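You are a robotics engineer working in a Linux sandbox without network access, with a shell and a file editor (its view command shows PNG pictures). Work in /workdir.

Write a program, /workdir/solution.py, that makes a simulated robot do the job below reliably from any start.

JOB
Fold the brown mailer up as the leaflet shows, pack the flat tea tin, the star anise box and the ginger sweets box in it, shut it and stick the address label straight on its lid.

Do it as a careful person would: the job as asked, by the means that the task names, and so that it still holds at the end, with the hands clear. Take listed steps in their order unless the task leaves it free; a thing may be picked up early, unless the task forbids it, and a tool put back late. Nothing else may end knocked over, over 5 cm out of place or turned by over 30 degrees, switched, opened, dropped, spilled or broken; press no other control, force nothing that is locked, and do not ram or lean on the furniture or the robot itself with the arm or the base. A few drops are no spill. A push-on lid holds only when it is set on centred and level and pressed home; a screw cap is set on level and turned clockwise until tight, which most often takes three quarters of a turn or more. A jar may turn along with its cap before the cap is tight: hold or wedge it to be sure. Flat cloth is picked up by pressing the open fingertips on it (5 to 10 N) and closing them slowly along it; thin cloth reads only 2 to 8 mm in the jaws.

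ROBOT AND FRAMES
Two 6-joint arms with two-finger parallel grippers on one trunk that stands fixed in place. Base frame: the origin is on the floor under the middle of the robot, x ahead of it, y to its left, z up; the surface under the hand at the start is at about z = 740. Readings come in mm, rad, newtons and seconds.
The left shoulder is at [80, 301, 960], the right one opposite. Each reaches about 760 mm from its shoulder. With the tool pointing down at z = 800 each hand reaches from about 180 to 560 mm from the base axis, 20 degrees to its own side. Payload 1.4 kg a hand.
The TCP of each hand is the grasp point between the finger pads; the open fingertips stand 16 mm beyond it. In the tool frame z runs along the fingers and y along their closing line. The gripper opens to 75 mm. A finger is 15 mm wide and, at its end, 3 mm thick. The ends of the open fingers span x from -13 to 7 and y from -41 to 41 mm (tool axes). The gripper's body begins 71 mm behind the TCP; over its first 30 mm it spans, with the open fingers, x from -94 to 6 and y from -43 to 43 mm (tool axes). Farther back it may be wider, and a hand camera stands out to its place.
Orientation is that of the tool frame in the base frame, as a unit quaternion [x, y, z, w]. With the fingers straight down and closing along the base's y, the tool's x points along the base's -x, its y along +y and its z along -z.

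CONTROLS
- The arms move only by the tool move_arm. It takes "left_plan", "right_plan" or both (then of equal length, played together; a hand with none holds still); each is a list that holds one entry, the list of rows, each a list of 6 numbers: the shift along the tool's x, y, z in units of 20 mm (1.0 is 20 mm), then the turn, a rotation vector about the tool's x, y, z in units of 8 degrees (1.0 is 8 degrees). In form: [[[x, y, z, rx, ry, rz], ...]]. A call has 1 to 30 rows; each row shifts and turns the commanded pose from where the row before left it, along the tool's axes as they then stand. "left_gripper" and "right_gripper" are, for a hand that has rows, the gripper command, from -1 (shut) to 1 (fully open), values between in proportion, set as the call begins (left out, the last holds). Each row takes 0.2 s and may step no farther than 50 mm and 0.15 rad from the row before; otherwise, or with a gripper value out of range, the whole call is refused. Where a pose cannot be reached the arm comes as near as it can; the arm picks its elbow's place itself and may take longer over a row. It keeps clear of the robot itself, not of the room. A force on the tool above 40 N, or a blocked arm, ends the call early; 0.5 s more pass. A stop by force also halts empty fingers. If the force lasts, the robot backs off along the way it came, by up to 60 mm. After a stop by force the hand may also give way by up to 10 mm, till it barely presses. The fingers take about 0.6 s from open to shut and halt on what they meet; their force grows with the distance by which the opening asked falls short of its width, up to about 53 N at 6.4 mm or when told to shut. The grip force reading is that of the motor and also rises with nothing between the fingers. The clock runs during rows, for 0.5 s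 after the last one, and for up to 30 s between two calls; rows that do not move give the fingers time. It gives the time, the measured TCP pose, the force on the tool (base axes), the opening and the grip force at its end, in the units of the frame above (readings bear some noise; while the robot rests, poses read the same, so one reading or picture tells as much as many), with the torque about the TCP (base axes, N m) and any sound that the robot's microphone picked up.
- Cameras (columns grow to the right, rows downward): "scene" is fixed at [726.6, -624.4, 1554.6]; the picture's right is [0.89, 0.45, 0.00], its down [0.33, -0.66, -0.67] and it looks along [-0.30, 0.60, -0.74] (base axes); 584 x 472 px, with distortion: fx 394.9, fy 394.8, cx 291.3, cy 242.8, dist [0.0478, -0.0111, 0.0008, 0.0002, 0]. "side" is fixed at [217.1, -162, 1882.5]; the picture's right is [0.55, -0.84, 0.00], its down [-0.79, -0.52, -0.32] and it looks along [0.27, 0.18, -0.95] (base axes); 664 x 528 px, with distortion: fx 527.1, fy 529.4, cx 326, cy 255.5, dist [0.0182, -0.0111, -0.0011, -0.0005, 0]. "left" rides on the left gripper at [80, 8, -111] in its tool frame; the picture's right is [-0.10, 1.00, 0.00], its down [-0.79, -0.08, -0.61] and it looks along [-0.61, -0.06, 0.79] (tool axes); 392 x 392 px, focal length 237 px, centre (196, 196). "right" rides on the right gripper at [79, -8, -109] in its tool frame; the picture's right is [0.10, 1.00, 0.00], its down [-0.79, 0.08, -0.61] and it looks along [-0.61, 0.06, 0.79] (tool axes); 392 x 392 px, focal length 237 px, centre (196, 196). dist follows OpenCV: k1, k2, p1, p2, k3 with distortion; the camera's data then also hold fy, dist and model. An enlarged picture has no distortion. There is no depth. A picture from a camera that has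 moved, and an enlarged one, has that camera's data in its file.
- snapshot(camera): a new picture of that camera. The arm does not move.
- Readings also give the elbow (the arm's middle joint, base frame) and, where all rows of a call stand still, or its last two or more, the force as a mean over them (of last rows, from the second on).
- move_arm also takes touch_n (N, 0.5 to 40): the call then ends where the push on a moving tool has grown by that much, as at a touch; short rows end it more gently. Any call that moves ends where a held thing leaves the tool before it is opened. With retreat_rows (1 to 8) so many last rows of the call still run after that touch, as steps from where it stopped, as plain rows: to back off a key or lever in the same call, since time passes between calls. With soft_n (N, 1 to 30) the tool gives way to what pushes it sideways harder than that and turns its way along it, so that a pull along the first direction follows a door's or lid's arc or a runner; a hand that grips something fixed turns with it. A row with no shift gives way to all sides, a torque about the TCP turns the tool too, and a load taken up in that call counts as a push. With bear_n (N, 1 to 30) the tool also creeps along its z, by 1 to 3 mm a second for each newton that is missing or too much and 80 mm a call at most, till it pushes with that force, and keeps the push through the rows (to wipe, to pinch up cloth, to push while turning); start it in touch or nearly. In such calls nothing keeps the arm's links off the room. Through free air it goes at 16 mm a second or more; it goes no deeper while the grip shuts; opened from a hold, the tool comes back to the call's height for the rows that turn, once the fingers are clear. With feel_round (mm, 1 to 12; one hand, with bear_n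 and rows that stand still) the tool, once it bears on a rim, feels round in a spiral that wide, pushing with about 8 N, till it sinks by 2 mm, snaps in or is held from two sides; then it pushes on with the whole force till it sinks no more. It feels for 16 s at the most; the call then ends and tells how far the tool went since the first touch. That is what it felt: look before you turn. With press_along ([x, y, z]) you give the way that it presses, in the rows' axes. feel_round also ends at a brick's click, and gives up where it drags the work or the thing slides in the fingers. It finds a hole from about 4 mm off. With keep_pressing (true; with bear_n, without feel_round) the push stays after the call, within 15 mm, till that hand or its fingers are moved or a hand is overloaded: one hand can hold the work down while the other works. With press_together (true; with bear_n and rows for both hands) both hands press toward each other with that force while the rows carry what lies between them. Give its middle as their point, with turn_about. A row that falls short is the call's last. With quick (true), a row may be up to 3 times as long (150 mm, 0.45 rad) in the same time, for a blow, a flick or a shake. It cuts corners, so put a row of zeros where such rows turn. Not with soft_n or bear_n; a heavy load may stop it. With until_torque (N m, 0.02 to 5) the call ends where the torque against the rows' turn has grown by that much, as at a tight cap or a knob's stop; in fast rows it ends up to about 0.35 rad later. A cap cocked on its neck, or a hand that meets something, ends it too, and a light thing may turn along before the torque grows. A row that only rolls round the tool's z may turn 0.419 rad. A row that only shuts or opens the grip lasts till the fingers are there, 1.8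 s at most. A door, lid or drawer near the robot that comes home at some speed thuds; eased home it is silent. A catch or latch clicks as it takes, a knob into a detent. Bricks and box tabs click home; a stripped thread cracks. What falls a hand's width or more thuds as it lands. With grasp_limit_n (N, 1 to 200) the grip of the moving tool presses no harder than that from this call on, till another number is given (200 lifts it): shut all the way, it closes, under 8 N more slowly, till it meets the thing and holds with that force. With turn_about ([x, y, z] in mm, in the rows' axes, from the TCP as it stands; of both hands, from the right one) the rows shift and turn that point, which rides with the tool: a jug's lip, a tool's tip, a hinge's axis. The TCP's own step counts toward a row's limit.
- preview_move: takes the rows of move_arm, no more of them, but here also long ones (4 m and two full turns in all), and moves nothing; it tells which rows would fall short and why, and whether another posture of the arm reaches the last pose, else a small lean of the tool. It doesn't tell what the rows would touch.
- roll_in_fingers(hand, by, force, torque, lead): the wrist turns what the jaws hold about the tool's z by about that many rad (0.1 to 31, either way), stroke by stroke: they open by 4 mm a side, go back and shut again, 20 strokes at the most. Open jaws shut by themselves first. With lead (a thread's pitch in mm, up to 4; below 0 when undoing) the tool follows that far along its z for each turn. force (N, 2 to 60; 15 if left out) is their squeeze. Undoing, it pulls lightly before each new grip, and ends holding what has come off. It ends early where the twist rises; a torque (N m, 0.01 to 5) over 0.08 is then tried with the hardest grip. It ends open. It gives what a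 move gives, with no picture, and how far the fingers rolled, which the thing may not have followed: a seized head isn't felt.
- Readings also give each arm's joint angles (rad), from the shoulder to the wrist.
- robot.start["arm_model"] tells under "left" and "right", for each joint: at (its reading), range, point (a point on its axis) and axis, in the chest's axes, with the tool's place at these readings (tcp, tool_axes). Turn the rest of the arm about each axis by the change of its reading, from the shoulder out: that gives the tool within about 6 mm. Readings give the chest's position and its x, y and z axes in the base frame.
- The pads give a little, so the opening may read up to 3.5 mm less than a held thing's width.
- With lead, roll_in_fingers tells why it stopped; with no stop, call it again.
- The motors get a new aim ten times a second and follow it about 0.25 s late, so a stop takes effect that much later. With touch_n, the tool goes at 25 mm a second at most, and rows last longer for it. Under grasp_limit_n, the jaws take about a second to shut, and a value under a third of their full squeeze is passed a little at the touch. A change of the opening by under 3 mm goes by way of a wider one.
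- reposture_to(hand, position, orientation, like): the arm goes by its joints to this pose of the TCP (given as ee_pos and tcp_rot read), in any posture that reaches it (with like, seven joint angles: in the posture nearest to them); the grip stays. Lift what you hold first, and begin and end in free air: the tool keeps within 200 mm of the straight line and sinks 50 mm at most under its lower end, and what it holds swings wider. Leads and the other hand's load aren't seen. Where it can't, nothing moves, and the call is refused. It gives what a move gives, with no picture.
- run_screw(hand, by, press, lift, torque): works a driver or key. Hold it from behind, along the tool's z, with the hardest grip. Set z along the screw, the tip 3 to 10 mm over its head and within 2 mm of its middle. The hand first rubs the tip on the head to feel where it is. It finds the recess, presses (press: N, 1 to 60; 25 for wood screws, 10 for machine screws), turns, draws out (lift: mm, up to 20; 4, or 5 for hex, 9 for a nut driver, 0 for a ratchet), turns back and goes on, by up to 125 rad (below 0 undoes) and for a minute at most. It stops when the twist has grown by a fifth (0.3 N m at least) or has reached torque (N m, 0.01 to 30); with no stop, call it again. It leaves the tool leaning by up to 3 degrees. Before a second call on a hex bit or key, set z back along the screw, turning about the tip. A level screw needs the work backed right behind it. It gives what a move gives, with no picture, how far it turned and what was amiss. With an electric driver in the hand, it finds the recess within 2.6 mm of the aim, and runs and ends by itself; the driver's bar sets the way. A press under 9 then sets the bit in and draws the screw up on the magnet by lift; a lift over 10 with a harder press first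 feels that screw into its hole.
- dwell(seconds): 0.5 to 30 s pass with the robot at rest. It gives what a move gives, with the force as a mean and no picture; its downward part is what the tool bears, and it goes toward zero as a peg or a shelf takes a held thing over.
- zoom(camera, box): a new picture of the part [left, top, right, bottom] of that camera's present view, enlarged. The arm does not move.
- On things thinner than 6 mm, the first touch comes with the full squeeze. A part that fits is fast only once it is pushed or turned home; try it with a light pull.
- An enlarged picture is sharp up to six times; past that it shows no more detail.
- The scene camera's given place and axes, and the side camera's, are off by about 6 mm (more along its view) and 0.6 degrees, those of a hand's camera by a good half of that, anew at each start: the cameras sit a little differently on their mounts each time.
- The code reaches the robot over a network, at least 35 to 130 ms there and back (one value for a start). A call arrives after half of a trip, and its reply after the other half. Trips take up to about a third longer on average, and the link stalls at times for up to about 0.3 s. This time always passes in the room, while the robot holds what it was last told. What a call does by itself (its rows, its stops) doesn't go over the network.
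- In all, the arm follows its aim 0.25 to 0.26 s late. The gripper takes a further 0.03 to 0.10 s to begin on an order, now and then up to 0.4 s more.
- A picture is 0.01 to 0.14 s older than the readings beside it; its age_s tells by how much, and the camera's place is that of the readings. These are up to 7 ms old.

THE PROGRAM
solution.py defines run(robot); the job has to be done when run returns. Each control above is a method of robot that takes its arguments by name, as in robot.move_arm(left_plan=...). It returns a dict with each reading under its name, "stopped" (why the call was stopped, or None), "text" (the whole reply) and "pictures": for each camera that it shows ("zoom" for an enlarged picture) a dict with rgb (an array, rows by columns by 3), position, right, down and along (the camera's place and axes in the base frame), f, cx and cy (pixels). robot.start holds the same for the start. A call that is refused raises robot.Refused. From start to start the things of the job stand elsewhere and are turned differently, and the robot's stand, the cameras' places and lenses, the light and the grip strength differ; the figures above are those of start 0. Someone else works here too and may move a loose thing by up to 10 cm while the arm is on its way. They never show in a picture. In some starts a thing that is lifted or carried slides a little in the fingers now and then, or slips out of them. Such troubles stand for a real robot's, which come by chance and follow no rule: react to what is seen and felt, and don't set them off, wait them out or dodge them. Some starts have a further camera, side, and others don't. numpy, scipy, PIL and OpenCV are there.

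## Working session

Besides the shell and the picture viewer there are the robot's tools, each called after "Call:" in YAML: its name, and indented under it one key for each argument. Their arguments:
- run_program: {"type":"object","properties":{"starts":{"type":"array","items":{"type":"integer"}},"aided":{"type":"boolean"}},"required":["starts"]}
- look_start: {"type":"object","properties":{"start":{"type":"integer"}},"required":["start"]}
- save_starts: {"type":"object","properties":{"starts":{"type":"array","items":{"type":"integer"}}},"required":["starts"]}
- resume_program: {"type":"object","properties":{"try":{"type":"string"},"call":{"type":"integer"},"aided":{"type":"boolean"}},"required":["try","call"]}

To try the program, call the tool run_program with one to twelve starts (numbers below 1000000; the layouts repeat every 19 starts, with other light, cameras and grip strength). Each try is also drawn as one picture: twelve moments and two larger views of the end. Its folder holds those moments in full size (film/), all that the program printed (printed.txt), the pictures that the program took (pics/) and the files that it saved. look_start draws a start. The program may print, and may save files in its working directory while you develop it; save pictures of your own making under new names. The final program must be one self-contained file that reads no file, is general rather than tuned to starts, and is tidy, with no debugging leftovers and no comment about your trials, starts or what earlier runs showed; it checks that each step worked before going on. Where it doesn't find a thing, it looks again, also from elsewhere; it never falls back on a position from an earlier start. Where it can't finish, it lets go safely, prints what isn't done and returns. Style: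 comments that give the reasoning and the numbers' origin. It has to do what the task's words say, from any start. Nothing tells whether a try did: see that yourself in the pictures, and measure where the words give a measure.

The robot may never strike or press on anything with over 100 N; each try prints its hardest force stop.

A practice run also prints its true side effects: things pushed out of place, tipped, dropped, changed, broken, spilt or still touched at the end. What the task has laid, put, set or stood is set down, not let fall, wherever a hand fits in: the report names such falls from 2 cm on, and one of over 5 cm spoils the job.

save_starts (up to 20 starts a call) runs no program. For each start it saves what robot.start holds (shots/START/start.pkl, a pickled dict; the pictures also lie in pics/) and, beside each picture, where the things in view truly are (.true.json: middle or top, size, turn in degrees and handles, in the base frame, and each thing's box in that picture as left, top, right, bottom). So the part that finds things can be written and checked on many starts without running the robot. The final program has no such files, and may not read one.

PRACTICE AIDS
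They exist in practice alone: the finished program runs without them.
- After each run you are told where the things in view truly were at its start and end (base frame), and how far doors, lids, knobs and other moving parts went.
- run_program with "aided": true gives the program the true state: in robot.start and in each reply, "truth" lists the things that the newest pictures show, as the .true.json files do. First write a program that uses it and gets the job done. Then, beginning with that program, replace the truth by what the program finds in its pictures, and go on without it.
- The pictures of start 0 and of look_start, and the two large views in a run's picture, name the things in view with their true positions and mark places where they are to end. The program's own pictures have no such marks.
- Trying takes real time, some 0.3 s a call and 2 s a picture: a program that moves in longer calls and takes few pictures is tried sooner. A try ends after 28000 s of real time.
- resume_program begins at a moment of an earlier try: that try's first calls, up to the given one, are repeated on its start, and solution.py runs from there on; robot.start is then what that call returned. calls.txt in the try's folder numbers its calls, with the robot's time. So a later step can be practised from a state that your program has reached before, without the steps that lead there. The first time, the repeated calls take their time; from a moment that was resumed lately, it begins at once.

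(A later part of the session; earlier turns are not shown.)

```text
truly, at the end (base frame, mm): brown mailer middle [429.0, 130.0, 741.0], turned -80.0 degrees; flat tea tin middle [426.0, 97.0, 751.0], turned 100.0 degrees; brown mailer inside top [433.0, 131.0, 743.0], turned -80.0 degrees; star anise box middle [419.0, 161.0, 751.0], turned 100.0 degrees; ginger sweets box middle [419.0, 133.0, 768.0], turned 100.0 degrees; address label middle [432.0, 109.0, 810.0], turned -79.0 degrees; brown mailer left wall top middle [414.0, 219.0, 811.0], turned to 83.4 degrees (shut 90.0, open 0.0); brown mailer left front ear middle [381.0, 213.0, 775.0], turned to 89.5 degrees (shut 90.0, open 0.0); brown mailer left lid wing middle [416.0, 210.0, 783.0], turned to 92.0 degrees (shut 90.0, open 0.0); brown mailer left outer wall middle [413.0, 222.0, 776.0], turned to 89.6 degrees (shut 90.0, open 0.0); brown mailer left inner wall middle [414.0, 215.0, 777.0], turned to 96.0 degrees (shut 90.0, open 0.0); brown mailer right wall top middle [445.0, 41.0, 811.0], turned to 82.2 degrees (shut 90.0, open 0.0); brown mailer left back ear middle [445.0, 224.0, 774.0], turned to 89.5 degrees (shut 90.0, open 0.0); brown mailer lid middle [430.0, 130.0, 808.0], turned to 91.2 degrees (shut 90.0, open 0.0); brown mailer right front ear middle [413.0, 36.0, 775.0], turned to 89.5 degrees (shut 90.0, open 0.0); brown mailer front wall middle [371.0, 120.0, 776.0], turned to 89.1 degrees (shut 90.0, open 0.0)
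truly, parts that move: brown mailer right front ear turns from 90 (shut) to 0 (open) degrees: -0 at the start, -15 to 154.6 on the way, 89.5 at the end; brown mailer right outer wall turns from 90 (shut) to 0 (open) degrees: -0 at the start, -0.3 to 90.4 on the way, 89.6 at the end; brown mailer front wall turns from 90 (shut) to 0 (open) degrees: 0 at the start, 0 to 143.5 on the way, 89.1 at the end; brown mailer right wall top turns from 90 (shut) to 0 (open) degrees: 0 at the start, 0 to 99.8 on the way, 82.2 at the end; brown mailer right inner wall turns from 90 (shut) to 0 (open) degrees: 0 at the start, 0 to 107.7 on the way, 97.1 at the end; brown mailer right back ear turns from 90 (shut) to 0 (open) degrees: 0 at the start, -26.1 to 148.4 on the way, 89.5 at the end; brown mailer back wall turns from 90 (shut) to 0 (open) degrees: -0 at the start, -0.4 to 147.2 on the way, 91.1 at the end; brown mailer left front ear turns from 90 (shut) to 0 (open) degrees: -0 at the start, -15 to 153.5 on the way, 89.5 at the end
tag 240142-8781
    label at [ 1.8 -0.8  0.7] [100.]
#662 == stick_label t=1537:
#663 == end t=1538: box 429,130,741 y-80 back=91 flap=88 front=89 LBear=90 LFear=90 Lliner=96 Lrim=83 Lwall=90 Lwing=92 lid=91 RBear=90 RFear=90 Rliner=97 Rrim=82 Rwall=90 Rwing=92
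 real 3191 cpu 229

start 114: the program ran to its end; ended at 1463 s after 667 calls; force stops 0; side effects: none; picture: runs/064_start114/film.png
truly, at the start (base frame, mm): brown mailer middle [465.0, 142.0, 741.0], turned 118.0 degrees; flat tea tin middle [429.0, 566.0, 748.0], turned 43.0 degrees; brown mailer inside top [461.0, 140.0, 743.0], turned 118.0 degrees; star anise box middle [354.0, 437.0, 748.0], turned 95.0 degrees; ginger sweets box middle [568.0, 418.0, 748.0], turned -177.0 degrees; address label middle [527.0, -213.0, 815.0], turned -126.0 degrees; brown mailer tuck flap middle [222.0, 15.0, 741.0], turned to -0.0 degrees (shut 90.0, open 0.0); brown mailer lid middle [300.0, 56.0, 741.0], turned to -0.0 degrees (shut 90.0, open 0.0); brown mailer right inner wall middle [370.0, 322.0, 741.0], turned to 0.0 degrees (shut 90.0, open 0.0); brown mailer left lid wing middle [350.0, -40.0, 741.0], turned to 0.0 degrees (shut 90.0, open 0.0); brown mailer right wall top middle [388.0, 289.0, 741.0], turned to 0.0 degrees (shut 90.0, open 0.0); brown mailer right outer wall middle [405.0, 255.0, 741.0], turned to -0.0 degrees (shut 90.0, open 0.0); brown mailer back wall middle [382.0, 99.0, 741.0], turned to -0.0 degrees (shut 90.0, open 0.0); brown mailer right lid wing middle [250.0, 151.0, 741.0], turned to 0.0 degrees (shut 90.0, open 0.0); brown mailer left back ear middle [437.0, -4.0, 741.0], turned to 0.0 degrees (shut 90.0, open 0.0); brown mailer right back ear middle [329.0, 202.0, 741.0], turned to 0.0 degrees (shut 90.0, open 0.0)
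truly, at the end (base frame, mm): brown mailer middle [397.0, 111.0, 741.0], turned -69.0 degrees; flat tea tin middle [412.0, 85.0, 751.0], turned 111.0 degrees; brown mailer inside top [401.0, 113.0, 743.0], turned -69.0 degrees; star anise box middle [384.0, 143.0, 751.0], turned 111.0 degrees; ginger sweets box middle [394.0, 116.0, 768.0], turned 111.0 degrees; address label middle [406.0, 92.0, 812.0], turned -67.0 degrees; brown mailer left wall top middle [365.0, 195.0, 811.0], turned to 80.9 degrees (shut 90.0, open 0.0); brown mailer left lid wing middle [368.0, 188.0, 784.0], turned to 89.5 degrees (shut 90.0, open 0.0); brown mailer left front ear middle [334.0, 184.0, 775.0], turned to 89.5 degrees (shut 90.0, open 0.0); brown mailer left outer wall middle [363.0, 199.0, 776.0], turned to 89.7 degrees (shut 90.0, open 0.0); brown mailer left inner wall middle [366.0, 192.0, 778.0], turned to 98.4 degrees (shut 90.0, open 0.0); brown mailer right wall top middle [429.0, 27.0, 811.0], turned to 81.3 degrees (shut 90.0, open 0.0); brown mailer left back ear middle [394.0, 207.0, 774.0], turned to 89.5 degrees (shut 90.0, open 0.0); brown mailer right front ear middle [398.0, 15.0, 775.0], turned to 89.5 degrees (shut 90.0, open 0.0); brown mailer lid middle [397.0, 111.0, 810.0], turned to 89.6 degrees (shut 90.0, open 0.0); brown mailer tuck flap middle [344.0, 91.0, 778.0], turned to 90.1 degrees (shut 90.0, open 0.0)
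truly, parts that move: brown mailer tuck flap turns from 90 (shut) to 0 (open) degrees: -0 at the start, -3.3 to 134 on the way, 90.1 at the end; brown mailer lid turns from 90 (shut) to 0 (open) degrees: -0 at the start, -13.1 to 91.2 on the way, 89.6 at the end; brown mailer right inner wall turns from 90 (shut) to 0 (open) degrees: 0 at the start, 0 to 109.6 on the way, 98 at the end; brown mailer left lid wing turns from 90 (shut) to 0 (open) degrees: 0 at the start, -20.6 to 151.3 on the way, 89.5 at the end; brown mailer right wall top turns from 90 (shut) to 0 (open) degrees: 0 at the start, -0.3 to 98.2 on the way, 81.3 at the end; brown mailer right outer wall turns from 90 (shut) to 0 (open) degrees: -0 at the start, -0 to 90.4 on the way, 89.7 at the end; brown mailer back wall turns from 90 (shut) to 0 (open) degrees: -0 at the start, -0.4 to 147.2 on the way, 91.1 at the end; brown mailer right lid wing turns from 90 (shut) to 0 (open) degrees: 0 at the start, 0 to 158.1 on the way, 93.6 at the end
tag 240142-2183
    label at [1.1 2.5 1.2] [96.]
#666 == stick_label t=1462: box 397,111,741 y-69
#667 == end t=1463: box 397,111,741 y-69 back=91 flap=90 front=89 LBear=90 LFear=90 Lliner=98 Lrim=81 Lwall=90 Lwing=90 lid=90 RBear=90 RFear=90 Rliner=98 Rrim=81 Rwall=90 Rwing=94
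 real 2907 cpu 205

start 116: the program ran to its end; ended at 1314 s after 529 calls; force stops 3, the hardest at 45 N; side effects: parcel front is still touched; picture: runs/064_start116/film.png
truly, at the start (base frame, mm): brown mailer middle [387.0, 134.0, 741.0], turned -91.0 degrees; flat tea tin middle [519.0, 370.0, 748.0], turned -29.0 degrees; brown mailer inside top [391.0, 134.0, 743.0], turned -91.0 degrees; star anise box middle [628.0, 419.0, 748.0], turned 61.0 degrees; ginger sweets box middle [553.0, 556.0, 748.0], turned 32.0 degrees; address label middle [559.0, -215.0, 815.0], turned -67.0 degrees; brown mailer right front ear middle [293.0, 19.0, 741.0], turned to -0.0 degrees (shut 90.0, open 0.0); brown mailer right wall top middle [385.0, -32.0, 741.0], turned to 0.0 degrees (shut 90.0, open 0.0); brown mailer right outer wall middle [385.0, 6.0, 741.0], turned to -0.0 degrees (shut 90.0, open 0.0); brown mailer right inner wall middle [384.0, -70.0, 741.0], turned to 0.0 degrees (shut 90.0, open 0.0); brown mailer left inner wall middle [390.0, 337.0, 741.0], turned to 0.0 degrees (shut 90.0, open 0.0); brown mailer front wall middle [294.0, 135.0, 741.0], turned to -0.0 degrees (shut 90.0, open 0.0); brown mailer left wall top middle [389.0, 299.0, 741.0], turned to 0.0 degrees (shut 90.0, open 0.0); brown mailer left front ear middle [297.0, 251.0, 741.0], turned to -0.0 degrees (shut 90.0, open 0.0); brown mailer left outer wall middle [389.0, 262.0, 741.0], turned to -0.0 degrees (shut 90.0, open 0.0); brown mailer right back ear middle [477.0, 16.0, 741.0], turned to 0.0 degrees (shut 90.0, open 0.0)
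truly, at the end (base frame, mm): brown mailer middle [401.0, 106.0, 742.0], turned -80.0 degrees; flat tea tin middle [338.0, 435.0, 748.0], turned -64.0 degrees; brown mailer inside top [405.0, 107.0, 744.0], turned -80.0 degrees; star anise box middle [628.0, 419.0, 748.0], turned 61.0 degrees; ginger sweets box middle [520.0, 415.0, 748.0], turned 104.0 degrees; address label middle [559.0, -215.0, 815.0], turned -67.0 degrees; brown mailer front wall middle [343.0, 96.0, 777.0], turned to 89.4 degrees (shut 90.0, open 0.0); brown mailer right front ear middle [384.0, 12.0, 776.0], turned to 89.0 degrees (shut 90.0, open 0.0); brown mailer right back ear middle [455.0, 21.0, 779.0], turned to 82.9 degrees (shut 90.0, open 0.0); brown mailer right outer wall middle [423.0, -19.0, 747.0], turned to 8.8 degrees (shut 90.0, open 0.0); brown mailer back wall middle [465.0, 118.0, 776.0], turned to 80.2 degrees (shut 90.0, open 0.0); brown mailer left front ear middle [353.0, 191.0, 777.0], turned to 87.0 degrees (shut 90.0, open 0.0); brown mailer right wall top middle [429.0, -56.0, 753.0], turned to 0.5 degrees (shut 90.0, open 0.0); brown mailer left inner wall middle [383.0, 214.0, 818.0], turned to 73.4 degrees (shut 90.0, open 0.0); brown mailer left back ear middle [424.0, 204.0, 780.0], turned to 84.8 degrees (shut 90.0, open 0.0); brown mailer lid middle [482.0, 120.0, 866.0], turned to -0.6 degrees (shut 90.0, open 0.0)
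truly, parts that move: brown mailer right front ear turns from 90 (shut) to 0 (open) degrees: -0 at the start, -14.1 to 152 on the way, 89 at the end; brown mailer right wall top turns from 90 (shut) to 0 (open) degrees: 0 at the start, 0 to 1.1 on the way, 0.5 at the end; brown mailer right outer wall turns from 90 (shut) to 0 (open) degrees: -0 at the start, -0.1 to 12.4 on the way, 8.8 at the end; brown mailer right inner wall turns from 90 (shut) to 0 (open) degrees: 0 at the start, -0.1 to 1.1 on the way, 0.8 at the end; brown mailer left inner wall turns from 90 (shut) to 0 (open) degrees: 0 at the start, 0 to 123.1 on the way, 73.4 at the end; brown mailer front wall turns from 90 (shut) to 0 (open) degrees: -0 at the start, -0 to 143.1 on the way, 89.4 at the end; brown mailer left wall top turns from 90 (shut) to 0 (open) degrees: 0 at the start, 0 to 73.2 on the way, 32.2 at the end; brown mailer left front ear turns from 90 (shut) to 0 (open) degrees: -0 at the start, -14.1 to 147.1 on the way, 87 at the end
tag 240143-1863
#528 look roll_l: 404,110,-80 sh 70 tilt1 Lwall=51 Lrim=54 Lliner=48/73
TROUBLE fold_left the left liner's tabs did not click into their slots ['lock_side']
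#529 == end t=1314: box 401,106,742 y-80 tilt1 back=80 front=89 LBear=85 LFear=87 Lliner=73 Lrim=32 Lwall=64 Lwing=-4 RBear=83 RFear=89 Rwall=9
 real 2630 cpu 206

start 117: the program ran to its end; ended at 1498 s after 661 calls; force stops 1, the hardest at 40 N; side effects: none; picture: runs/064_start117/film.png
truly, at the start (base frame, mm): brown mailer middle [358.0, -37.0, 741.0], turned -121.0 degrees; flat tea tin middle [669.0, 366.0, 748.0], turned -148.0 degrees; brown mailer inside top [361.0, -39.0, 743.0], turned -121.0 degrees; star anise box middle [335.0, 222.0, 748.0], turned -156.0 degrees; ginger sweets box middle [485.0, 285.0, 748.0], turned -82.0 degrees; address label middle [328.0, -391.0, 815.0], turned -99.0 degrees; brown mailer right front ear middle [219.0, -90.0, 741.0], turned to -0.0 degrees (shut 90.0, open 0.0); brown mailer front wall middle [278.0, 10.0, 741.0], turned to 0.0 degrees (shut 90.0, open 0.0); brown mailer right outer wall middle [293.0, -147.0, 741.0], turned to -0.0 degrees (shut 90.0, open 0.0); brown mailer right wall top middle [273.0, -180.0, 741.0], turned to 0.0 degrees (shut 90.0, open 0.0); brown mailer right inner wall middle [255.0, -212.0, 741.0], turned to 0.0 degrees (shut 90.0, open 0.0); brown mailer right back ear middle [378.0, -184.0, 741.0], turned to 0.0 degrees (shut 90.0, open 0.0); brown mailer back wall middle [439.0, -85.0, 741.0], turned to -0.0 degrees (shut 90.0, open 0.0); brown mailer left front ear middle [338.0, 110.0, 741.0], turned to -0.0 degrees (shut 90.0, open 0.0); brown mailer left outer wall middle [423.0, 73.0, 741.0], turned to -0.0 degrees (shut 90.0, open 0.0); brown mailer left wall top middle [442.0, 105.0, 741.0], turned to 0.0 degrees (shut 90.0, open 0.0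)
truly, at the end (base frame, mm): star anise box middle [336.0, 264.0, 751.0], turned -65.0 degrees; ginger sweets box middle [348.0, 234.0, 768.0], turned -68.0 degrees; address label middle [364.0, 218.0, 812.0], turned -64.0 degrees; brown mailer left wall top middle [311.0, 320.0, 811.0], turned to 82.0 degrees (shut 90.0, open 0.0); brown mailer lid middle [350.0, 239.0, 810.0], turned to 89.2 degrees (shut 90.0, open 0.0); brown mailer left lid wing middle [315.0, 313.0, 784.0], turned to 91.1 degrees (shut 90.0, open 0.0); brown mailer left inner wall middle [313.0, 317.0, 777.0], turned to 97.3 degrees (shut 90.0, open 0.0); brown mailer left outer wall middle [310.0, 323.0, 776.0], turned to 89.7 degrees (shut 90.0, open 0.0); brown mailer tuck flap middle [299.0, 214.0, 779.0], turned to 90.5 degrees (shut 90.0, open 0.0); brown mailer front wall middle [296.0, 213.0, 776.0], turned to 89.1 degrees (shut 90.0, open 0.0); brown mailer back wall middle [403.0, 264.0, 776.0], turned to 91.1 degrees (shut 90.0, open 0.0); brown mailer right wall top middle [389.0, 158.0, 810.0], turned to 91.0 degrees (shut 90.0, open 0.0); brown mailer right lid wing middle [385.0, 166.0, 784.0], turned to 92.1 degrees (shut 90.0, open 0.0); brown mailer right inner wall middle [388.0, 161.0, 776.0], turned to 88.4 degrees (shut 90.0, open 0.0); brown mailer right outer wall middle [391.0, 155.0, 776.0], turned to 89.6 degrees (shut 90.0, open 0.0); label feeder middle [366.0, -396.0, 777.0], turned -99.0 degrees
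truly, parts that move: brown mailer right front ear turns from 90 (shut) to 0 (open) degrees: -0 at the start, -17.9 to 149.6 on the way, 89.5 at the end; brown mailer front wall turns from 90 (shut) to 0 (open) degrees: 0 at the start, 0 to 144.4 on the way, 89.1 at the end; brown mailer right outer wall turns from 90 (shut) to 0 (open) degrees: -0 at the start, -0.2 to 90.4 on the way, 89.6 at the end; brown mailer right wall top turns from 90 (shut) to 0 (open) degrees: 0 at the start, 0 to 99.1 on the way, 91 at the end; brown mailer right inner wall turns from 90 (shut) to 0 (open) degrees: 0 at the start, -0.1 to 99.7 on the way, 88.4 at the end; brown mailer right back ear turns from 90 (shut) to 0 (open) degrees: 0 at the start, -24.9 to 142.2 on the way, 89.5 at the end; brown mailer back wall turns from 90 (shut) to 0 (open) degrees: -0 at the start, -0.4 to 146.7 on the way, 91.1 at the end; brown mailer left front ear turns from 90 (shut) to 0 (open) degrees: -0 at the start, -17.9 to 150.1 on the way, 89.5 at the end
tag 240142-6151
    label at [ 2.9  3.  -0.1] [99.2]
#660 == stick_label t=1496: box 350,239,741 y-64
#661 == end t=1498: box 350,239,741 y-64 back=91 flap=90 front=89 LBear=90 LFear=90 Lliner=97 Lrim=82 Lwall=90 Lwing=91 lid=89 RBear=90 RFear=90 Rliner=88 Rrim=91 Rwall=90 Rwing=92
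 real 3023 cpu 216

start 120: the program ran to its end; ended at 1420 s after 630 calls; force stops 0; side effects: none; picture: runs/064_start120/film.png
truly, at the start (base frame, mm): brown mailer middle [403.0, -96.0, 741.0], turned -89.0 degrees; flat tea tin middle [365.0, 266.0, 748.0], turned -105.0 degrees; brown mailer inside top [407.0, -96.0, 743.0], turned -89.0 degrees; star anise box middle [488.0, 184.0, 748.0], turned -97.0 degrees; ginger sweets box middle [514.0, 320.0, 748.0], turned -96.0 degrees; address label middle [457.0, -408.0, 815.0], turned -60.0 degrees; brown mailer front wall middle [309.0, -97.0, 741.0], turned to 0.0 degrees (shut 90.0, open 0.0); brown mailer right front ear middle [312.0, -213.0, 741.0], turned to -0.0 degrees (shut 90.0, open 0.0); brown mailer right outer wall middle [404.0, -224.0, 741.0], turned to -0.0 degrees (shut 90.0, open 0.0); brown mailer left front ear middle [310.0, 19.0, 741.0], turned to -0.0 degrees (shut 90.0, open 0.0); brown mailer right wall top middle [404.0, -262.0, 741.0], turned to 0.0 degrees (shut 90.0, open 0.0); brown mailer right inner wall middle [404.0, -299.0, 741.0], turned to 0.0 degrees (shut 90.0, open 0.0); brown mailer left outer wall middle [402.0, 32.0, 741.0], turned to -0.0 degrees (shut 90.0, open 0.0); brown mailer back wall middle [496.0, -96.0, 741.0], turned to -0.0 degrees (shut 90.0, open 0.0); brown mailer right back ear middle [496.0, -212.0, 741.0], turned to 0.0 degrees (shut 90.0, open 0.0); brown mailer left wall top middle [401.0, 70.0, 741.0], turned to 0.0 degrees (shut 90.0, open 0.0)
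truly, at the end (base frame, mm): brown mailer middle [397.0, 104.0, 741.0], turned -73.0 degrees; flat tea tin middle [401.0, 74.0, 751.0], turned -74.0 degrees; brown mailer inside top [401.0, 105.0, 743.0], turned -73.0 degrees; star anise box middle [389.0, 134.0, 751.0], turned -74.0 degrees; ginger sweets box middle [393.0, 105.0, 768.0], turned -73.0 degrees; address label middle [406.0, 84.0, 810.0], turned -73.0 degrees; brown mailer left wall top middle [371.0, 190.0, 811.0], turned to 83.9 degrees (shut 90.0, open 0.0); brown mailer left front ear middle [340.0, 180.0, 775.0], turned to 89.5 degrees (shut 90.0, open 0.0); brown mailer left lid wing middle [375.0, 182.0, 783.0], turned to 90.8 degrees (shut 90.0, open 0.0); brown mailer left outer wall middle [370.0, 193.0, 776.0], turned to 89.6 degrees (shut 90.0, open 0.0); brown mailer right wall top middle [423.0, 17.0, 811.0], turned to 81.1 degrees (shut 90.0, open 0.0); brown mailer left inner wall middle [372.0, 186.0, 777.0], turned to 95.5 degrees (shut 90.0, open 0.0); brown mailer right front ear middle [391.0, 8.0, 775.0], turned to 89.5 degrees (shut 90.0, open 0.0); brown mailer left back ear middle [402.0, 199.0, 774.0], turned to 89.5 degrees (shut 90.0, open 0.0); brown mailer right lid wing middle [421.0, 26.0, 783.0], turned to 92.5 degrees (shut 90.0, open 0.0); brown mailer lid middle [397.0, 104.0, 809.0], turned to 90.8 degrees (shut 90.0, open 0.0)
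truly, parts that move: brown mailer front wall turns from 90 (shut) to 0 (open) degrees: 0 at the start, 0 to 143 on the way, 88.9 at the end; brown mailer right front ear turns from 90 (shut) to 0 (open) degrees: -0 at the start, -13.9 to 149.2 on the way, 89.5 at the end; brown mailer right outer wall turns from 90 (shut) to 0 (open) degrees: -0 at the start, -0.5 to 90.4 on the way, 89.7 at the end; brown mailer left front ear turns from 90 (shut) to 0 (open) degrees: -0 at the start, -13.9 to 150.8 on the way, 89.5 at the end; brown mailer right wall top turns from 90 (shut) to 0 (open) degrees: 0 at the start, 0 to 98.7 on the way, 81.1 at the end; brown mailer right inner wall turns from 90 (shut) to 0 (open) degrees: 0 at the start, -0.1 to 110.5 on the way, 98.2 at the end; brown mailer left outer wall turns from 90 (shut) to 0 (open) degrees: -0 at the start, -0 to 90.4 on the way, 89.6 at the end; brown mailer back wall turns from 90 (shut) to 0 (open) degrees: -0 at the start, -0.4 to 146.8 on the way, 91.1 at the end
tag 240143-3472
    label at [ 1.9  2.4 -0.4] [99.3]
#629 == stick_label t=1418: box 397,104,741 y-73
#630 == end t=1420: box 397,104,741 y-73 back=91 flap=89 front=89 LBear=90 LFear=90 Lliner=96 Lrim=84 Lwall=90 Lwing=91 lid=91 RBear=90 RFear=90 Rliner=98 Rrim=81 Rwall=90 Rwing=92
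 real 2722 cpu 191

start 121: the program ran to its end; ended at 1387 s after 589 calls; force stops 0; side effects: none; picture: runs/064_start121/film.png
truly, at the start (base frame, mm): brown mailer middle [458.0, 29.0, 741.0], turned -120.0 degrees; flat tea tin middle [430.0, 321.0, 748.0], turned -175.0 degrees; brown mailer inside top [461.0, 27.0, 743.0], turned -120.0 degrees; star anise box middle [531.0, 455.0, 748.0], turned 111.0 degrees; ginger sweets box middle [657.0, 446.0, 748.0], turned -27.0 degrees; address label middle [507.0, -356.0, 815.0], turned -69.0 degrees; brown mailer left front ear middle [437.0, 176.0, 741.0], turned to -0.0 degrees (shut 90.0, open 0.0); brown mailer front wall middle [377.0, 76.0, 741.0], turned to 0.0 degrees (shut 90.0, open 0.0); brown mailer left outer wall middle [522.0, 140.0, 741.0], turned to -0.0 degrees (shut 90.0, open 0.0); brown mailer left wall top middle [541.0, 173.0, 741.0], turned to 0.0 degrees (shut 90.0, open 0.0); brown mailer left inner wall middle [560.0, 205.0, 741.0], turned to 0.0 degrees (shut 90.0, open 0.0); brown mailer right front ear middle [320.0, -25.0, 741.0], turned to -0.0 degrees (shut 90.0, open 0.0); label feeder middle [542.0, -343.0, 777.0], turned -69.0 degrees; brown mailer left back ear middle [596.0, 83.0, 741.0], turned to 0.0 degrees (shut 90.0, open 0.0); brown mailer right inner wall middle [356.0, -146.0, 741.0], turned to 0.0 degrees (shut 90.0, open 0.0); brown mailer back wall middle [539.0, -18.0, 741.0], turned to -0.0 degrees (shut 90.0, open 0.0)
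truly, at the end (base frame, mm): brown mailer middle [386.0, 116.0, 741.0], turned -68.0 degrees; flat tea tin middle [391.0, 90.0, 751.0], turned -68.0 degrees; brown mailer inside top [390.0, 117.0, 743.0], turned -68.0 degrees; star anise box middle [370.0, 147.0, 751.0], turned 112.0 degrees; ginger sweets box middle [382.0, 120.0, 768.0], turned -67.0 degrees; address label middle [401.0, 97.0, 812.0], turned -67.0 degrees; brown mailer left wall top middle [352.0, 199.0, 811.0], turned to 81.0 degrees (shut 90.0, open 0.0); brown mailer left lid wing middle [356.0, 192.0, 784.0], turned to 89.1 degrees (shut 90.0, open 0.0); brown mailer left front ear middle [322.0, 187.0, 775.0], turned to 89.5 degrees (shut 90.0, open 0.0); brown mailer left outer wall middle [351.0, 203.0, 776.0], turned to 89.7 degrees (shut 90.0, open 0.0); brown mailer left inner wall middle [354.0, 196.0, 778.0], turned to 98.3 degrees (shut 90.0, open 0.0); brown mailer left back ear middle [382.0, 211.0, 774.0], turned to 89.5 degrees (shut 90.0, open 0.0); brown mailer right wall top middle [420.0, 32.0, 811.0], turned to 80.9 degrees (shut 90.0, open 0.0); brown mailer right front ear middle [389.0, 20.0, 775.0], turned to 89.5 degrees (shut 90.0, open 0.0); brown mailer lid middle [387.0, 116.0, 810.0], turned to 89.3 degrees (shut 90.0, open 0.0); brown mailer right lid wing middle [417.0, 41.0, 784.0], turned to 92.8 degrees (shut 90.0, open 0.0)
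truly, parts that move: brown mailer left front ear turns from 90 (shut) to 0 (open) degrees: -0 at the start, -13.2 to 145 on the way, 89.5 at the end; brown mailer front wall turns from 90 (shut) to 0 (open) degrees: 0 at the start, 0 to 142.7 on the way, 88.7 at the end; brown mailer left outer wall turns from 90 (shut) to 0 (open) degrees: -0 at the start, -0.1 to 90.4 on the way, 89.7 at the end; brown mailer left wall top turns from 90 (shut) to 0 (open) degrees: 0 at the start, 0 to 98.4 on the way, 81 at the end; brown mailer left inner wall turns from 90 (shut) to 0 (open) degrees: 0 at the start, -0.1 to 110.6 on the way, 98.3 at the end; brown mailer right front ear turns from 90 (shut) to 0 (open) degrees: -0 at the start, -13.2 to 146.6 on the way, 89.5 at the end; brown mailer left back ear turns from 90 (shut) to 0 (open) degrees: 0 at the start, -33.3 to 143.2 on the way, 89.5 at the end; brown mailer right inner wall turns from 90 (shut) to 0 (open) degrees: 0 at the start, 0 to 109 on the way, 98.4 at the end
tag 240143-2751
    label at [2.4 6.2 0.7] [96.9]
#588 == stick_label t=1386:
#589 == end t=1387: box 386,116,741 y-68 back=91 flap=90 front=89 LBear=90 LFear=90 Lliner=98 Lrim=81 Lwall=90 Lwing=89 lid=89 RBear=90 RFear=90 Rliner=98 Rrim=81 Rwall=90 Rwing=93
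 real 2676 cpu 199

start 122: the program ran to its end; ended at 1346 s after 586 calls; force stops 0; side effects: none; picture: runs/064_start122/film.png
truly, at the start (base frame, mm): brown mailer middle [456.0, -78.0, 741.0], turned -116.0 degrees; flat tea tin middle [448.0, 245.0, 748.0], turned -2.0 degrees; brown mailer inside top [459.0, -80.0, 743.0], turned -116.0 degrees; star anise box middle [548.0, 341.0, 748.0], turned 79.0 degrees; ginger sweets box middle [558.0, 229.0, 748.0], turned 142.0 degrees; address label middle [445.0, -363.0, 815.0], turned -108.0 degrees; brown mailer right front ear middle [322.0, -144.0, 741.0], turned to -0.0 degrees (shut 90.0, open 0.0); brown mailer front wall middle [372.0, -38.0, 741.0], turned to 0.0 degrees (shut 90.0, open 0.0); brown mailer right outer wall middle [401.0, -194.0, 741.0], turned to -0.0 degrees (shut 90.0, open 0.0); brown mailer right wall top middle [384.0, -228.0, 741.0], turned to 0.0 degrees (shut 90.0, open 0.0); brown mailer left front ear middle [423.0, 66.0, 741.0], turned to -0.0 degrees (shut 90.0, open 0.0); brown mailer right inner wall middle [368.0, -262.0, 741.0], turned to 0.0 degrees (shut 90.0, open 0.0); brown mailer right back ear middle [489.0, -223.0, 741.0], turned to 0.0 degrees (shut 90.0, open 0.0); brown mailer left inner wall middle [544.0, 105.0, 741.0], turned to 0.0 degrees (shut 90.0, open 0.0); brown mailer left wall top middle [528.0, 71.0, 741.0], turned to 0.0 degrees (shut 90.0, open 0.0); brown mailer back wall middle [540.0, -119.0, 741.0], turned to -0.0 degrees (shut 90.0, open 0.0)
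truly, at the end (base frame, mm): brown mailer middle [405.0, 109.0, 741.0], turned -70.0 degrees; address label middle [415.0, 87.0, 811.0], turned -69.0 degrees; brown mailer left wall top middle [373.0, 194.0, 811.0], turned to 81.2 degrees (shut 90.0, open 0.0); brown mailer left lid wing middle [377.0, 186.0, 784.0], turned to 91.1 degrees (shut 90.0, open 0.0); brown mailer left outer wall middle [372.0, 197.0, 776.0], turned to 89.7 degrees (shut 90.0, open 0.0); brown mailer left inner wall middle [375.0, 190.0, 778.0], turned to 98.1 degrees (shut 90.0, open 0.0); brown mailer left back ear middle [403.0, 205.0, 774.0], turned to 89.5 degrees (shut 90.0, open 0.0); brown mailer right wall top middle [436.0, 25.0, 811.0], turned to 81.9 degrees (shut 90.0, open 0.0); brown mailer right front ear middle [405.0, 13.0, 775.0], turned to 89.5 degrees (shut 90.0, open 0.0); brown mailer lid middle [405.0, 109.0, 810.0], turned to 89.9 degrees (shut 90.0, open 0.0); brown mailer right lid wing middle [433.0, 33.0, 784.0], turned to 90.3 degrees (shut 90.0, open 0.0); brown mailer tuck flap middle [352.0, 90.0, 778.0], turned to 89.8 degrees (shut 90.0, open 0.0); brown mailer front wall middle [349.0, 89.0, 776.0], turned to 89.1 degrees (shut 90.0, open 0.0); brown mailer right inner wall middle [435.0, 28.0, 777.0], turned to 97.5 degrees (shut 90.0, open 0.0); brown mailer right outer wall middle [437.0, 22.0, 776.0], turned to 89.7 degrees (shut 90.0, open 0.0); brown mailer right back ear middle [466.0, 36.0, 774.0], turned to 89.5 degrees (shut 90.0, open 0.0)
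truly, parts that move: brown mailer right front ear turns from 90 (shut) to 0 (open) degrees: -0 at the start, -11.6 to 149.2 on the way, 89.5 at the end; brown mailer front wall turns from 90 (shut) to 0 (open) degrees: 0 at the start, 0 to 141.9 on the way, 89.1 at the end; brown mailer right outer wall turns from 90 (shut) to 0 (open) degrees: -0 at the start, -0.3 to 90.4 on the way, 89.7 at the end; brown mailer right wall top turns from 90 (shut) to 0 (open) degrees: 0 at the start, 0 to 98.4 on the way, 81.9 at the end; brown mailer left front ear turns from 90 (shut) to 0 (open) degrees: -0 at the start, -11.6 to 151.7 on the way, 89.5 at the end; brown mailer right inner wall turns from 90 (shut) to 0 (open) degrees: 0 at the start, -0.1 to 104.1 on the way, 97.5 at the end; brown mailer right back ear turns from 90 (shut) to 0 (open) degrees: 0 at the start, -27.8 to 143.4 on the way, 89.5 at the end; brown mailer left inner wall turns from 90 (shut) to 0 (open) degrees: 0 at the start, -0.1 to 109.8 on the way, 98.1 at the end
tag 240143-9071
    label at [4.3 2.  1.2] [94.5]
#585 == stick_label t=1345: box 405,109,741 y-70
#586 == end t=1346: box 405,109,741 y-70 back=91 flap=90 front=89 LBear=90 LFear=90 Lliner=98 Lrim=81 Lwall=90 Lwing=91 lid=90 RBear=90 RFear=90 Rliner=98 Rrim=82 Rwall=90 Rwing=90
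 real 2579 cpu 191

start 124: the program ran to its end; ended at 1434 s after 622 calls; force stops 0; side effects: none; picture: runs/064_start124/film.png
truly, at the start (base frame, mm): brown mailer middle [408.0, 74.0, 741.0], turned -109.0 degrees; flat tea tin middle [385.0, 384.0, 748.0], turned -34.0 degrees; brown mailer inside top [412.0, 73.0, 743.0], turned -109.0 degrees; star anise box middle [574.0, 407.0, 748.0], turned 133.0 degrees; ginger sweets box middle [701.0, 406.0, 748.0], turned -62.0 degrees; address label middle [501.0, -246.0, 815.0], turned -93.0 degrees; brown mailer right front ear middle [283.0, -7.0, 741.0], turned to -0.0 degrees (shut 90.0, open 0.0); brown mailer right wall top middle [355.0, -83.0, 741.0], turned to 0.0 degrees (shut 90.0, open 0.0); brown mailer right outer wall middle [367.0, -47.0, 741.0], turned to -0.0 degrees (shut 90.0, open 0.0); brown mailer right inner wall middle [343.0, -118.0, 741.0], turned to 0.0 degrees (shut 90.0, open 0.0); brown mailer left front ear middle [358.0, 214.0, 741.0], turned to -0.0 degrees (shut 90.0, open 0.0); brown mailer front wall middle [319.0, 104.0, 741.0], turned to 0.0 degrees (shut 90.0, open 0.0); brown mailer right back ear middle [458.0, -66.0, 741.0], turned to 0.0 degrees (shut 90.0, open 0.0); brown mailer left outer wall middle [449.0, 195.0, 741.0], turned to -0.0 degrees (shut 90.0, open 0.0); brown mailer left wall top middle [461.0, 231.0, 741.0], turned to 0.0 degrees (shut 90.0, open 0.0); brown mailer left inner wall middle [473.0, 266.0, 741.0], turned to 0.0 degrees (shut 90.0, open 0.0)
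truly, at the end (base frame, mm): brown mailer middle [385.0, 101.0, 741.0], turned -69.0 degrees; flat tea tin middle [395.0, 68.0, 751.0], turned -70.0 degrees; brown mailer inside top [389.0, 102.0, 743.0], turned -69.0 degrees; star anise box middle [372.0, 128.0, 751.0], turned 110.0 degrees; ginger sweets box middle [382.0, 102.0, 768.0], turned -70.0 degrees; address label middle [390.0, 81.0, 812.0], turned -68.0 degrees; brown mailer left wall top middle [353.0, 185.0, 811.0], turned to 81.0 degrees (shut 90.0, open 0.0); brown mailer left lid wing middle [357.0, 177.0, 785.0], turned to 91.6 degrees (shut 90.0, open 0.0); brown mailer left front ear middle [322.0, 174.0, 775.0], turned to 89.5 degrees (shut 90.0, open 0.0); brown mailer left outer wall middle [352.0, 188.0, 776.0], turned to 89.7 degrees (shut 90.0, open 0.0); brown mailer left inner wall middle [355.0, 182.0, 778.0], turned to 98.3 degrees (shut 90.0, open 0.0); brown mailer right wall top middle [416.0, 16.0, 811.0], turned to 79.9 degrees (shut 90.0, open 0.0); brown mailer left back ear middle [383.0, 196.0, 774.0], turned to 89.5 degrees (shut 90.0, open 0.0); brown mailer right front ear middle [385.0, 5.0, 775.0], turned to 89.5 degrees (shut 90.0, open 0.0); brown mailer lid middle [385.0, 101.0, 810.0], turned to 89.1 degrees (shut 90.0, open 0.0); brown mailer right lid wing middle [413.0, 26.0, 785.0], turned to 94.0 degrees (shut 90.0, open 0.0)
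truly, parts that move: brown mailer right front ear turns from 90 (shut) to 0 (open) degrees: -0 at the start, -11.6 to 152 on the way, 89.5 at the end; brown mailer right wall top turns from 90 (shut) to 0 (open) degrees: 0 at the start, 0 to 98.3 on the way, 79.9 at the end; brown mailer right outer wall turns from 90 (shut) to 0 (open) degrees: -0 at the start, -0.8 to 90.4 on the way, 89.7 at the end; brown mailer right inner wall turns from 90 (shut) to 0 (open) degrees: 0 at the start, 0 to 111 on the way, 99.4 at the end; brown mailer left front ear turns from 90 (shut) to 0 (open) degrees: -0 at the start, -11.6 to 152.8 on the way, 89.5 at the end; brown mailer front wall turns from 90 (shut) to 0 (open) degrees: 0 at the start, 0 to 141.9 on the way, 89.1 at the end; brown mailer right back ear turns from 90 (shut) to 0 (open) degrees: 0 at the start, -24.4 to 145.3 on the way, 89.5 at the end; brown mailer left outer wall turns from 90 (shut) to 0 (open) degrees: -0 at the start, -0 to 90.4 on the way, 89.7 at the end
tag 240143-5253
#621 == stick_label t=1433: box 385,101,741 y-69
  #622 head pan, tilt: [0.129, 0.986]
#622 == end t=1434: box 385,101,741 y-69 back=91 flap=90 front=89 LBear=90 LFear=90 Lliner=98 Lrim=81 Lwall=90 Lwing=92 lid=89 RBear=90 RFear=90 Rliner=99 Rrim=80 Rwall=90 Rwing=94
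 real 2747 cpu 204

start 125: the program ran to its end; ended at 206 s after 93 calls; force stops 0; side effects: none; picture: runs/064_start125/film.png
truly, at the start (base frame, mm): brown mailer middle [459.0, 90.0, 742.0], turned -118.0 degrees; flat tea tin middle [569.0, 395.0, 748.0], turned 111.0 degrees; brown mailer inside top [462.0, 89.0, 743.0], turned -118.0 degrees; star anise box middle [414.0, 466.0, 748.0], turned 112.0 degrees; ginger sweets box middle [760.0, 323.0, 748.0], turned -29.0 degrees; address label middle [452.0, -264.0, 815.0], turned -110.0 degrees; brown mailer right front ear middle [322.0, 32.0, 741.0], turned to 0.0 degrees (shut 90.0, open 0.0); brown mailer right inner wall middle [362.0, -88.0, 742.0], turned to 0.0 degrees (shut 90.0, open 0.0); brown mailer right wall top middle [380.0, -55.0, 742.0], turned to -0.0 degrees (shut 90.0, open 0.0); brown mailer left front ear middle [433.0, 237.0, 742.0], turned to 0.0 degrees (shut 90.0, open 0.0); brown mailer right outer wall middle [398.0, -22.0, 742.0], turned to 0.0 degrees (shut 90.0, open 0.0); brown mailer front wall middle [377.0, 135.0, 742.0], turned to 0.0 degrees (shut 90.0, open 0.0); brown mailer right back ear middle [484.0, -56.0, 742.0], turned to 0.0 degrees (shut 90.0, open 0.0); brown mailer left outer wall middle [520.0, 203.0, 742.0], turned to -0.0 degrees (shut 90.0, open 0.0); brown mailer left wall top middle [538.0, 236.0, 742.0], turned to 0.0 degrees (shut 90.0, open 0.0); brown mailer left inner wall middle [555.0, 269.0, 741.0], turned to 0.0 degrees (shut 90.0, open 0.0)
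truly, at the end (base frame, mm): brown mailer middle [459.0, 90.0, 742.0], turned -118.0 degrees; flat tea tin middle [569.0, 395.0, 748.0], turned 111.0 degrees; brown mailer inside top [462.0, 89.0, 743.0], turned -118.0 degrees; star anise box middle [414.0, 466.0, 748.0], turned 112.0 degrees; ginger sweets box middle [840.0, 264.0, 748.0], turned -30.0 degrees; address label middle [452.0, -264.0, 815.0], turned -110.0 degrees; brown mailer left inner wall middle [555.0, 269.0, 741.0], turned to 0.0 degrees (shut 90.0, open 0.0); brown mailer left wall top middle [538.0, 236.0, 742.0], turned to 0.0 degrees (shut 90.0, open 0.0); brown mailer left outer wall middle [520.0, 203.0, 742.0], turned to -0.0 degrees (shut 90.0, open 0.0); brown mailer left front ear middle [433.0, 237.0, 742.0], turned to 0.0 degrees (shut 90.0, open 0.0); brown mailer right inner wall middle [362.0, -88.0, 742.0], turned to 0.0 degrees (shut 90.0, open 0.0); brown mailer right wall top middle [380.0, -55.0, 742.0], turned to -0.0 degrees (shut 90.0, open 0.0); brown mailer left back ear middle [595.0, 149.0, 742.0], turned to 0.0 degrees (shut 90.0, open 0.0); brown mailer right outer wall middle [398.0, -22.0, 742.0], turned to 0.0 degrees (shut 90.0, open 0.0); brown mailer right front ear middle [322.0, 32.0, 741.0], turned to 0.0 degrees (shut 90.0, open 0.0); brown mailer right back ear middle [484.0, -56.0, 742.0], turned to 0.0 degrees (shut 90.0, open 0.0)
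truly, parts that move: brown mailer right front ear turns from 90 (shut) to 0 (open) degrees: 0 at the start, 0 to 0 on the way, 0 at the end; brown mailer right inner wall turns from 90 (shut) to 0 (open) degrees: 0 at the start, 0 to 0 on the way, 0 at the end; brown mailer right wall top turns from 90 (shut) to 0 (open) degrees: -0 at the start, -0 to -0 on the way, -0 at the end; brown mailer left front ear turns from 90 (shut) to 0 (open) degrees: 0 at the start, 0 to 0 on the way, 0 at the end; brown mailer right outer wall turns from 90 (shut) to 0 (open) degrees: 0 at the start, 0 to 0 on the way, 0 at the end; brown mailer front wall turns from 90 (shut) to 0 (open) degrees: 0 at the start, 0 to 0 on the way, 0 at the end; brown mailer right back ear turns from 90 (shut) to 0 (open) degrees: 0 at the start, 0 to 0 on the way, 0 at the end; brown mailer left outer wall turns from 90 (shut) to 0 (open) degrees: -0 at the start, -0 to -0 on the way, -0 at the end
tag 240143-8989
    l reach the ginger sweets box cost max 10000.0 at 0, mean 5000.0
TROUBLE lay_out the left hand has no room to reach the ginger sweets box ['clear_table', 'transfer', 'take', 'draw_near', 'best', 'checked']
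#93 == end t=206: box 459,90,742 y-118
 real 194 cpu 15

start 128: the program ran to its end; ended at 1316 s after 541 calls; force stops 1, the hardest at 40 N; side effects: parcel front is still touched; picture: runs/064_start128/film.png
truly, at the start (base frame, mm): brown mailer middle [430.0, -9.0, 741.0], turned -54.0 degrees; flat tea tin middle [415.0, 314.0, 748.0], turned 75.0 degrees; brown mailer inside top [434.0, -6.0, 743.0], turned -54.0 degrees; star anise box middle [641.0, 397.0, 748.0], turned 110.0 degrees; ginger sweets box middle [612.0, 283.0, 748.0], turned -71.0 degrees; address label middle [379.0, -316.0, 815.0], turned -55.0 degrees; brown mailer front wall middle [355.0, -63.0, 741.0], turned to 0.0 degrees (shut 90.0, open 0.0); brown mailer left front ear middle [288.0, 32.0, 741.0], turned to -0.0 degrees (shut 90.0, open 0.0); brown mailer left outer wall middle [355.0, 95.0, 741.0], turned to -0.0 degrees (shut 90.0, open 0.0); brown mailer right front ear middle [424.0, -157.0, 741.0], turned to -0.0 degrees (shut 90.0, open 0.0); brown mailer left wall top middle [333.0, 126.0, 741.0], turned to -0.0 degrees (shut 90.0, open 0.0); brown mailer left inner wall middle [311.0, 156.0, 741.0], turned to -0.0 degrees (shut 90.0, open 0.0); label feeder middle [410.0, -294.0, 777.0], turned -55.0 degrees; brown mailer right outer wall middle [505.0, -112.0, 741.0], turned to -0.0 degrees (shut 90.0, open 0.0); brown mailer back wall middle [506.0, 46.0, 741.0], turned to -0.0 degrees (shut 90.0, open 0.0); brown mailer left back ear middle [437.0, 140.0, 741.0], turned to 0.0 degrees (shut 90.0, open 0.0)
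truly, at the end (base frame, mm): brown mailer middle [329.0, 10.0, 864.0], turned -144.0 degrees; flat tea tin middle [350.0, 6.0, 863.0], turned 36.0 degrees; brown mailer inside top [331.0, 7.0, 865.0], turned -144.0 degrees; star anise box middle [383.0, 30.0, 836.0], turned 36.0 degrees; ginger sweets box middle [393.0, 30.0, 850.0], turned -144.0 degrees; address label middle [379.0, -316.0, 815.0], turned -55.0 degrees; brown mailer right front ear middle [267.0, 4.0, 947.0], turned to 89.6 degrees (shut 90.0, open 0.0); brown mailer front wall middle [314.0, 71.0, 900.0], turned to 83.5 degrees (shut 90.0, open 0.0); brown mailer left wall top middle [426.0, 68.0, 872.0], turned to 83.7 degrees (shut 90.0, open 0.0); brown mailer right wall top middle [303.0, -20.0, 971.0], turned to 82.2 degrees (shut 90.0, open 0.0); brown mailer left front ear middle [390.0, 93.0, 849.0], turned to 89.6 degrees (shut 90.0, open 0.0); brown mailer right inner wall middle [288.0, -25.0, 941.0], turned to 97.1 degrees (shut 90.0, open 0.0); brown mailer right outer wall middle [283.0, -28.0, 944.0], turned to 89.6 degrees (shut 90.0, open 0.0); brown mailer left outer wall middle [410.0, 63.0, 842.0], turned to 89.6 degrees (shut 90.0, open 0.0); brown mailer left lid wing middle [478.0, 44.0, 916.0], turned to 73.1 degrees (shut 90.0, open 0.0); brown mailer left inner wall middle [406.0, 60.0, 846.0], turned to 96.1 degrees (shut 90.0, open 0.0)
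truly, parts that move: brown mailer front wall turns from 90 (shut) to 0 (open) degrees: 0 at the start, 0 to 141.6 on the way, 83.5 at the end; brown mailer left front ear turns from 90 (shut) to 0 (open) degrees: -0 at the start, -10.8 to 142.7 on the way, 89.6 at the end; brown mailer left outer wall turns from 90 (shut) to 0 (open) degrees: -0 at the start, -0 to 90.4 on the way, 89.6 at the end; brown mailer right front ear turns from 90 (shut) to 0 (open) degrees: -0 at the start, -10.8 to 149 on the way, 89.6 at the end; brown mailer left wall top turns from 90 (shut) to 0 (open) degrees: -0 at the start, -0.2 to 99.4 on the way, 83.7 at the end; brown mailer left inner wall turns from 90 (shut) to 0 (open) degrees: -0 at the start, -0 to 108.9 on the way, 96.1 at the end; brown mailer right outer wall turns from 90 (shut) to 0 (open) degrees: -0 at the start, -0.4 to 90.4 on the way, 89.6 at the end; brown mailer back wall turns from 90 (shut) to 0 (open) degrees: -0 at the start, -0.4 to 146.6 on the way, 86.3 at the end
tag 240143-6518
#540 look wedged: 404,122,-110 sh 3 ERR -130,-86,31 tilt34 front=97/84 back=92/86 lid=9/1 flap=97 Lwing=91/73
TROUBLE shut the mailer is lost from sight ['ensure', 'close_lid', 'tuck', 'wedged', 'look', 'look']
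#541 == end t=1316: box 329,10,864 y-144 tilt34 back=86 flap=128 front=84 LBear=90 LFear=90 Lliner=96 Lrim=84 Lwall=90 Lwing=73 RBear=90 RFear=90 Rliner=97 Rrim=82 Rwall=90 Rwing=92
 real 2589 cpu 210
```

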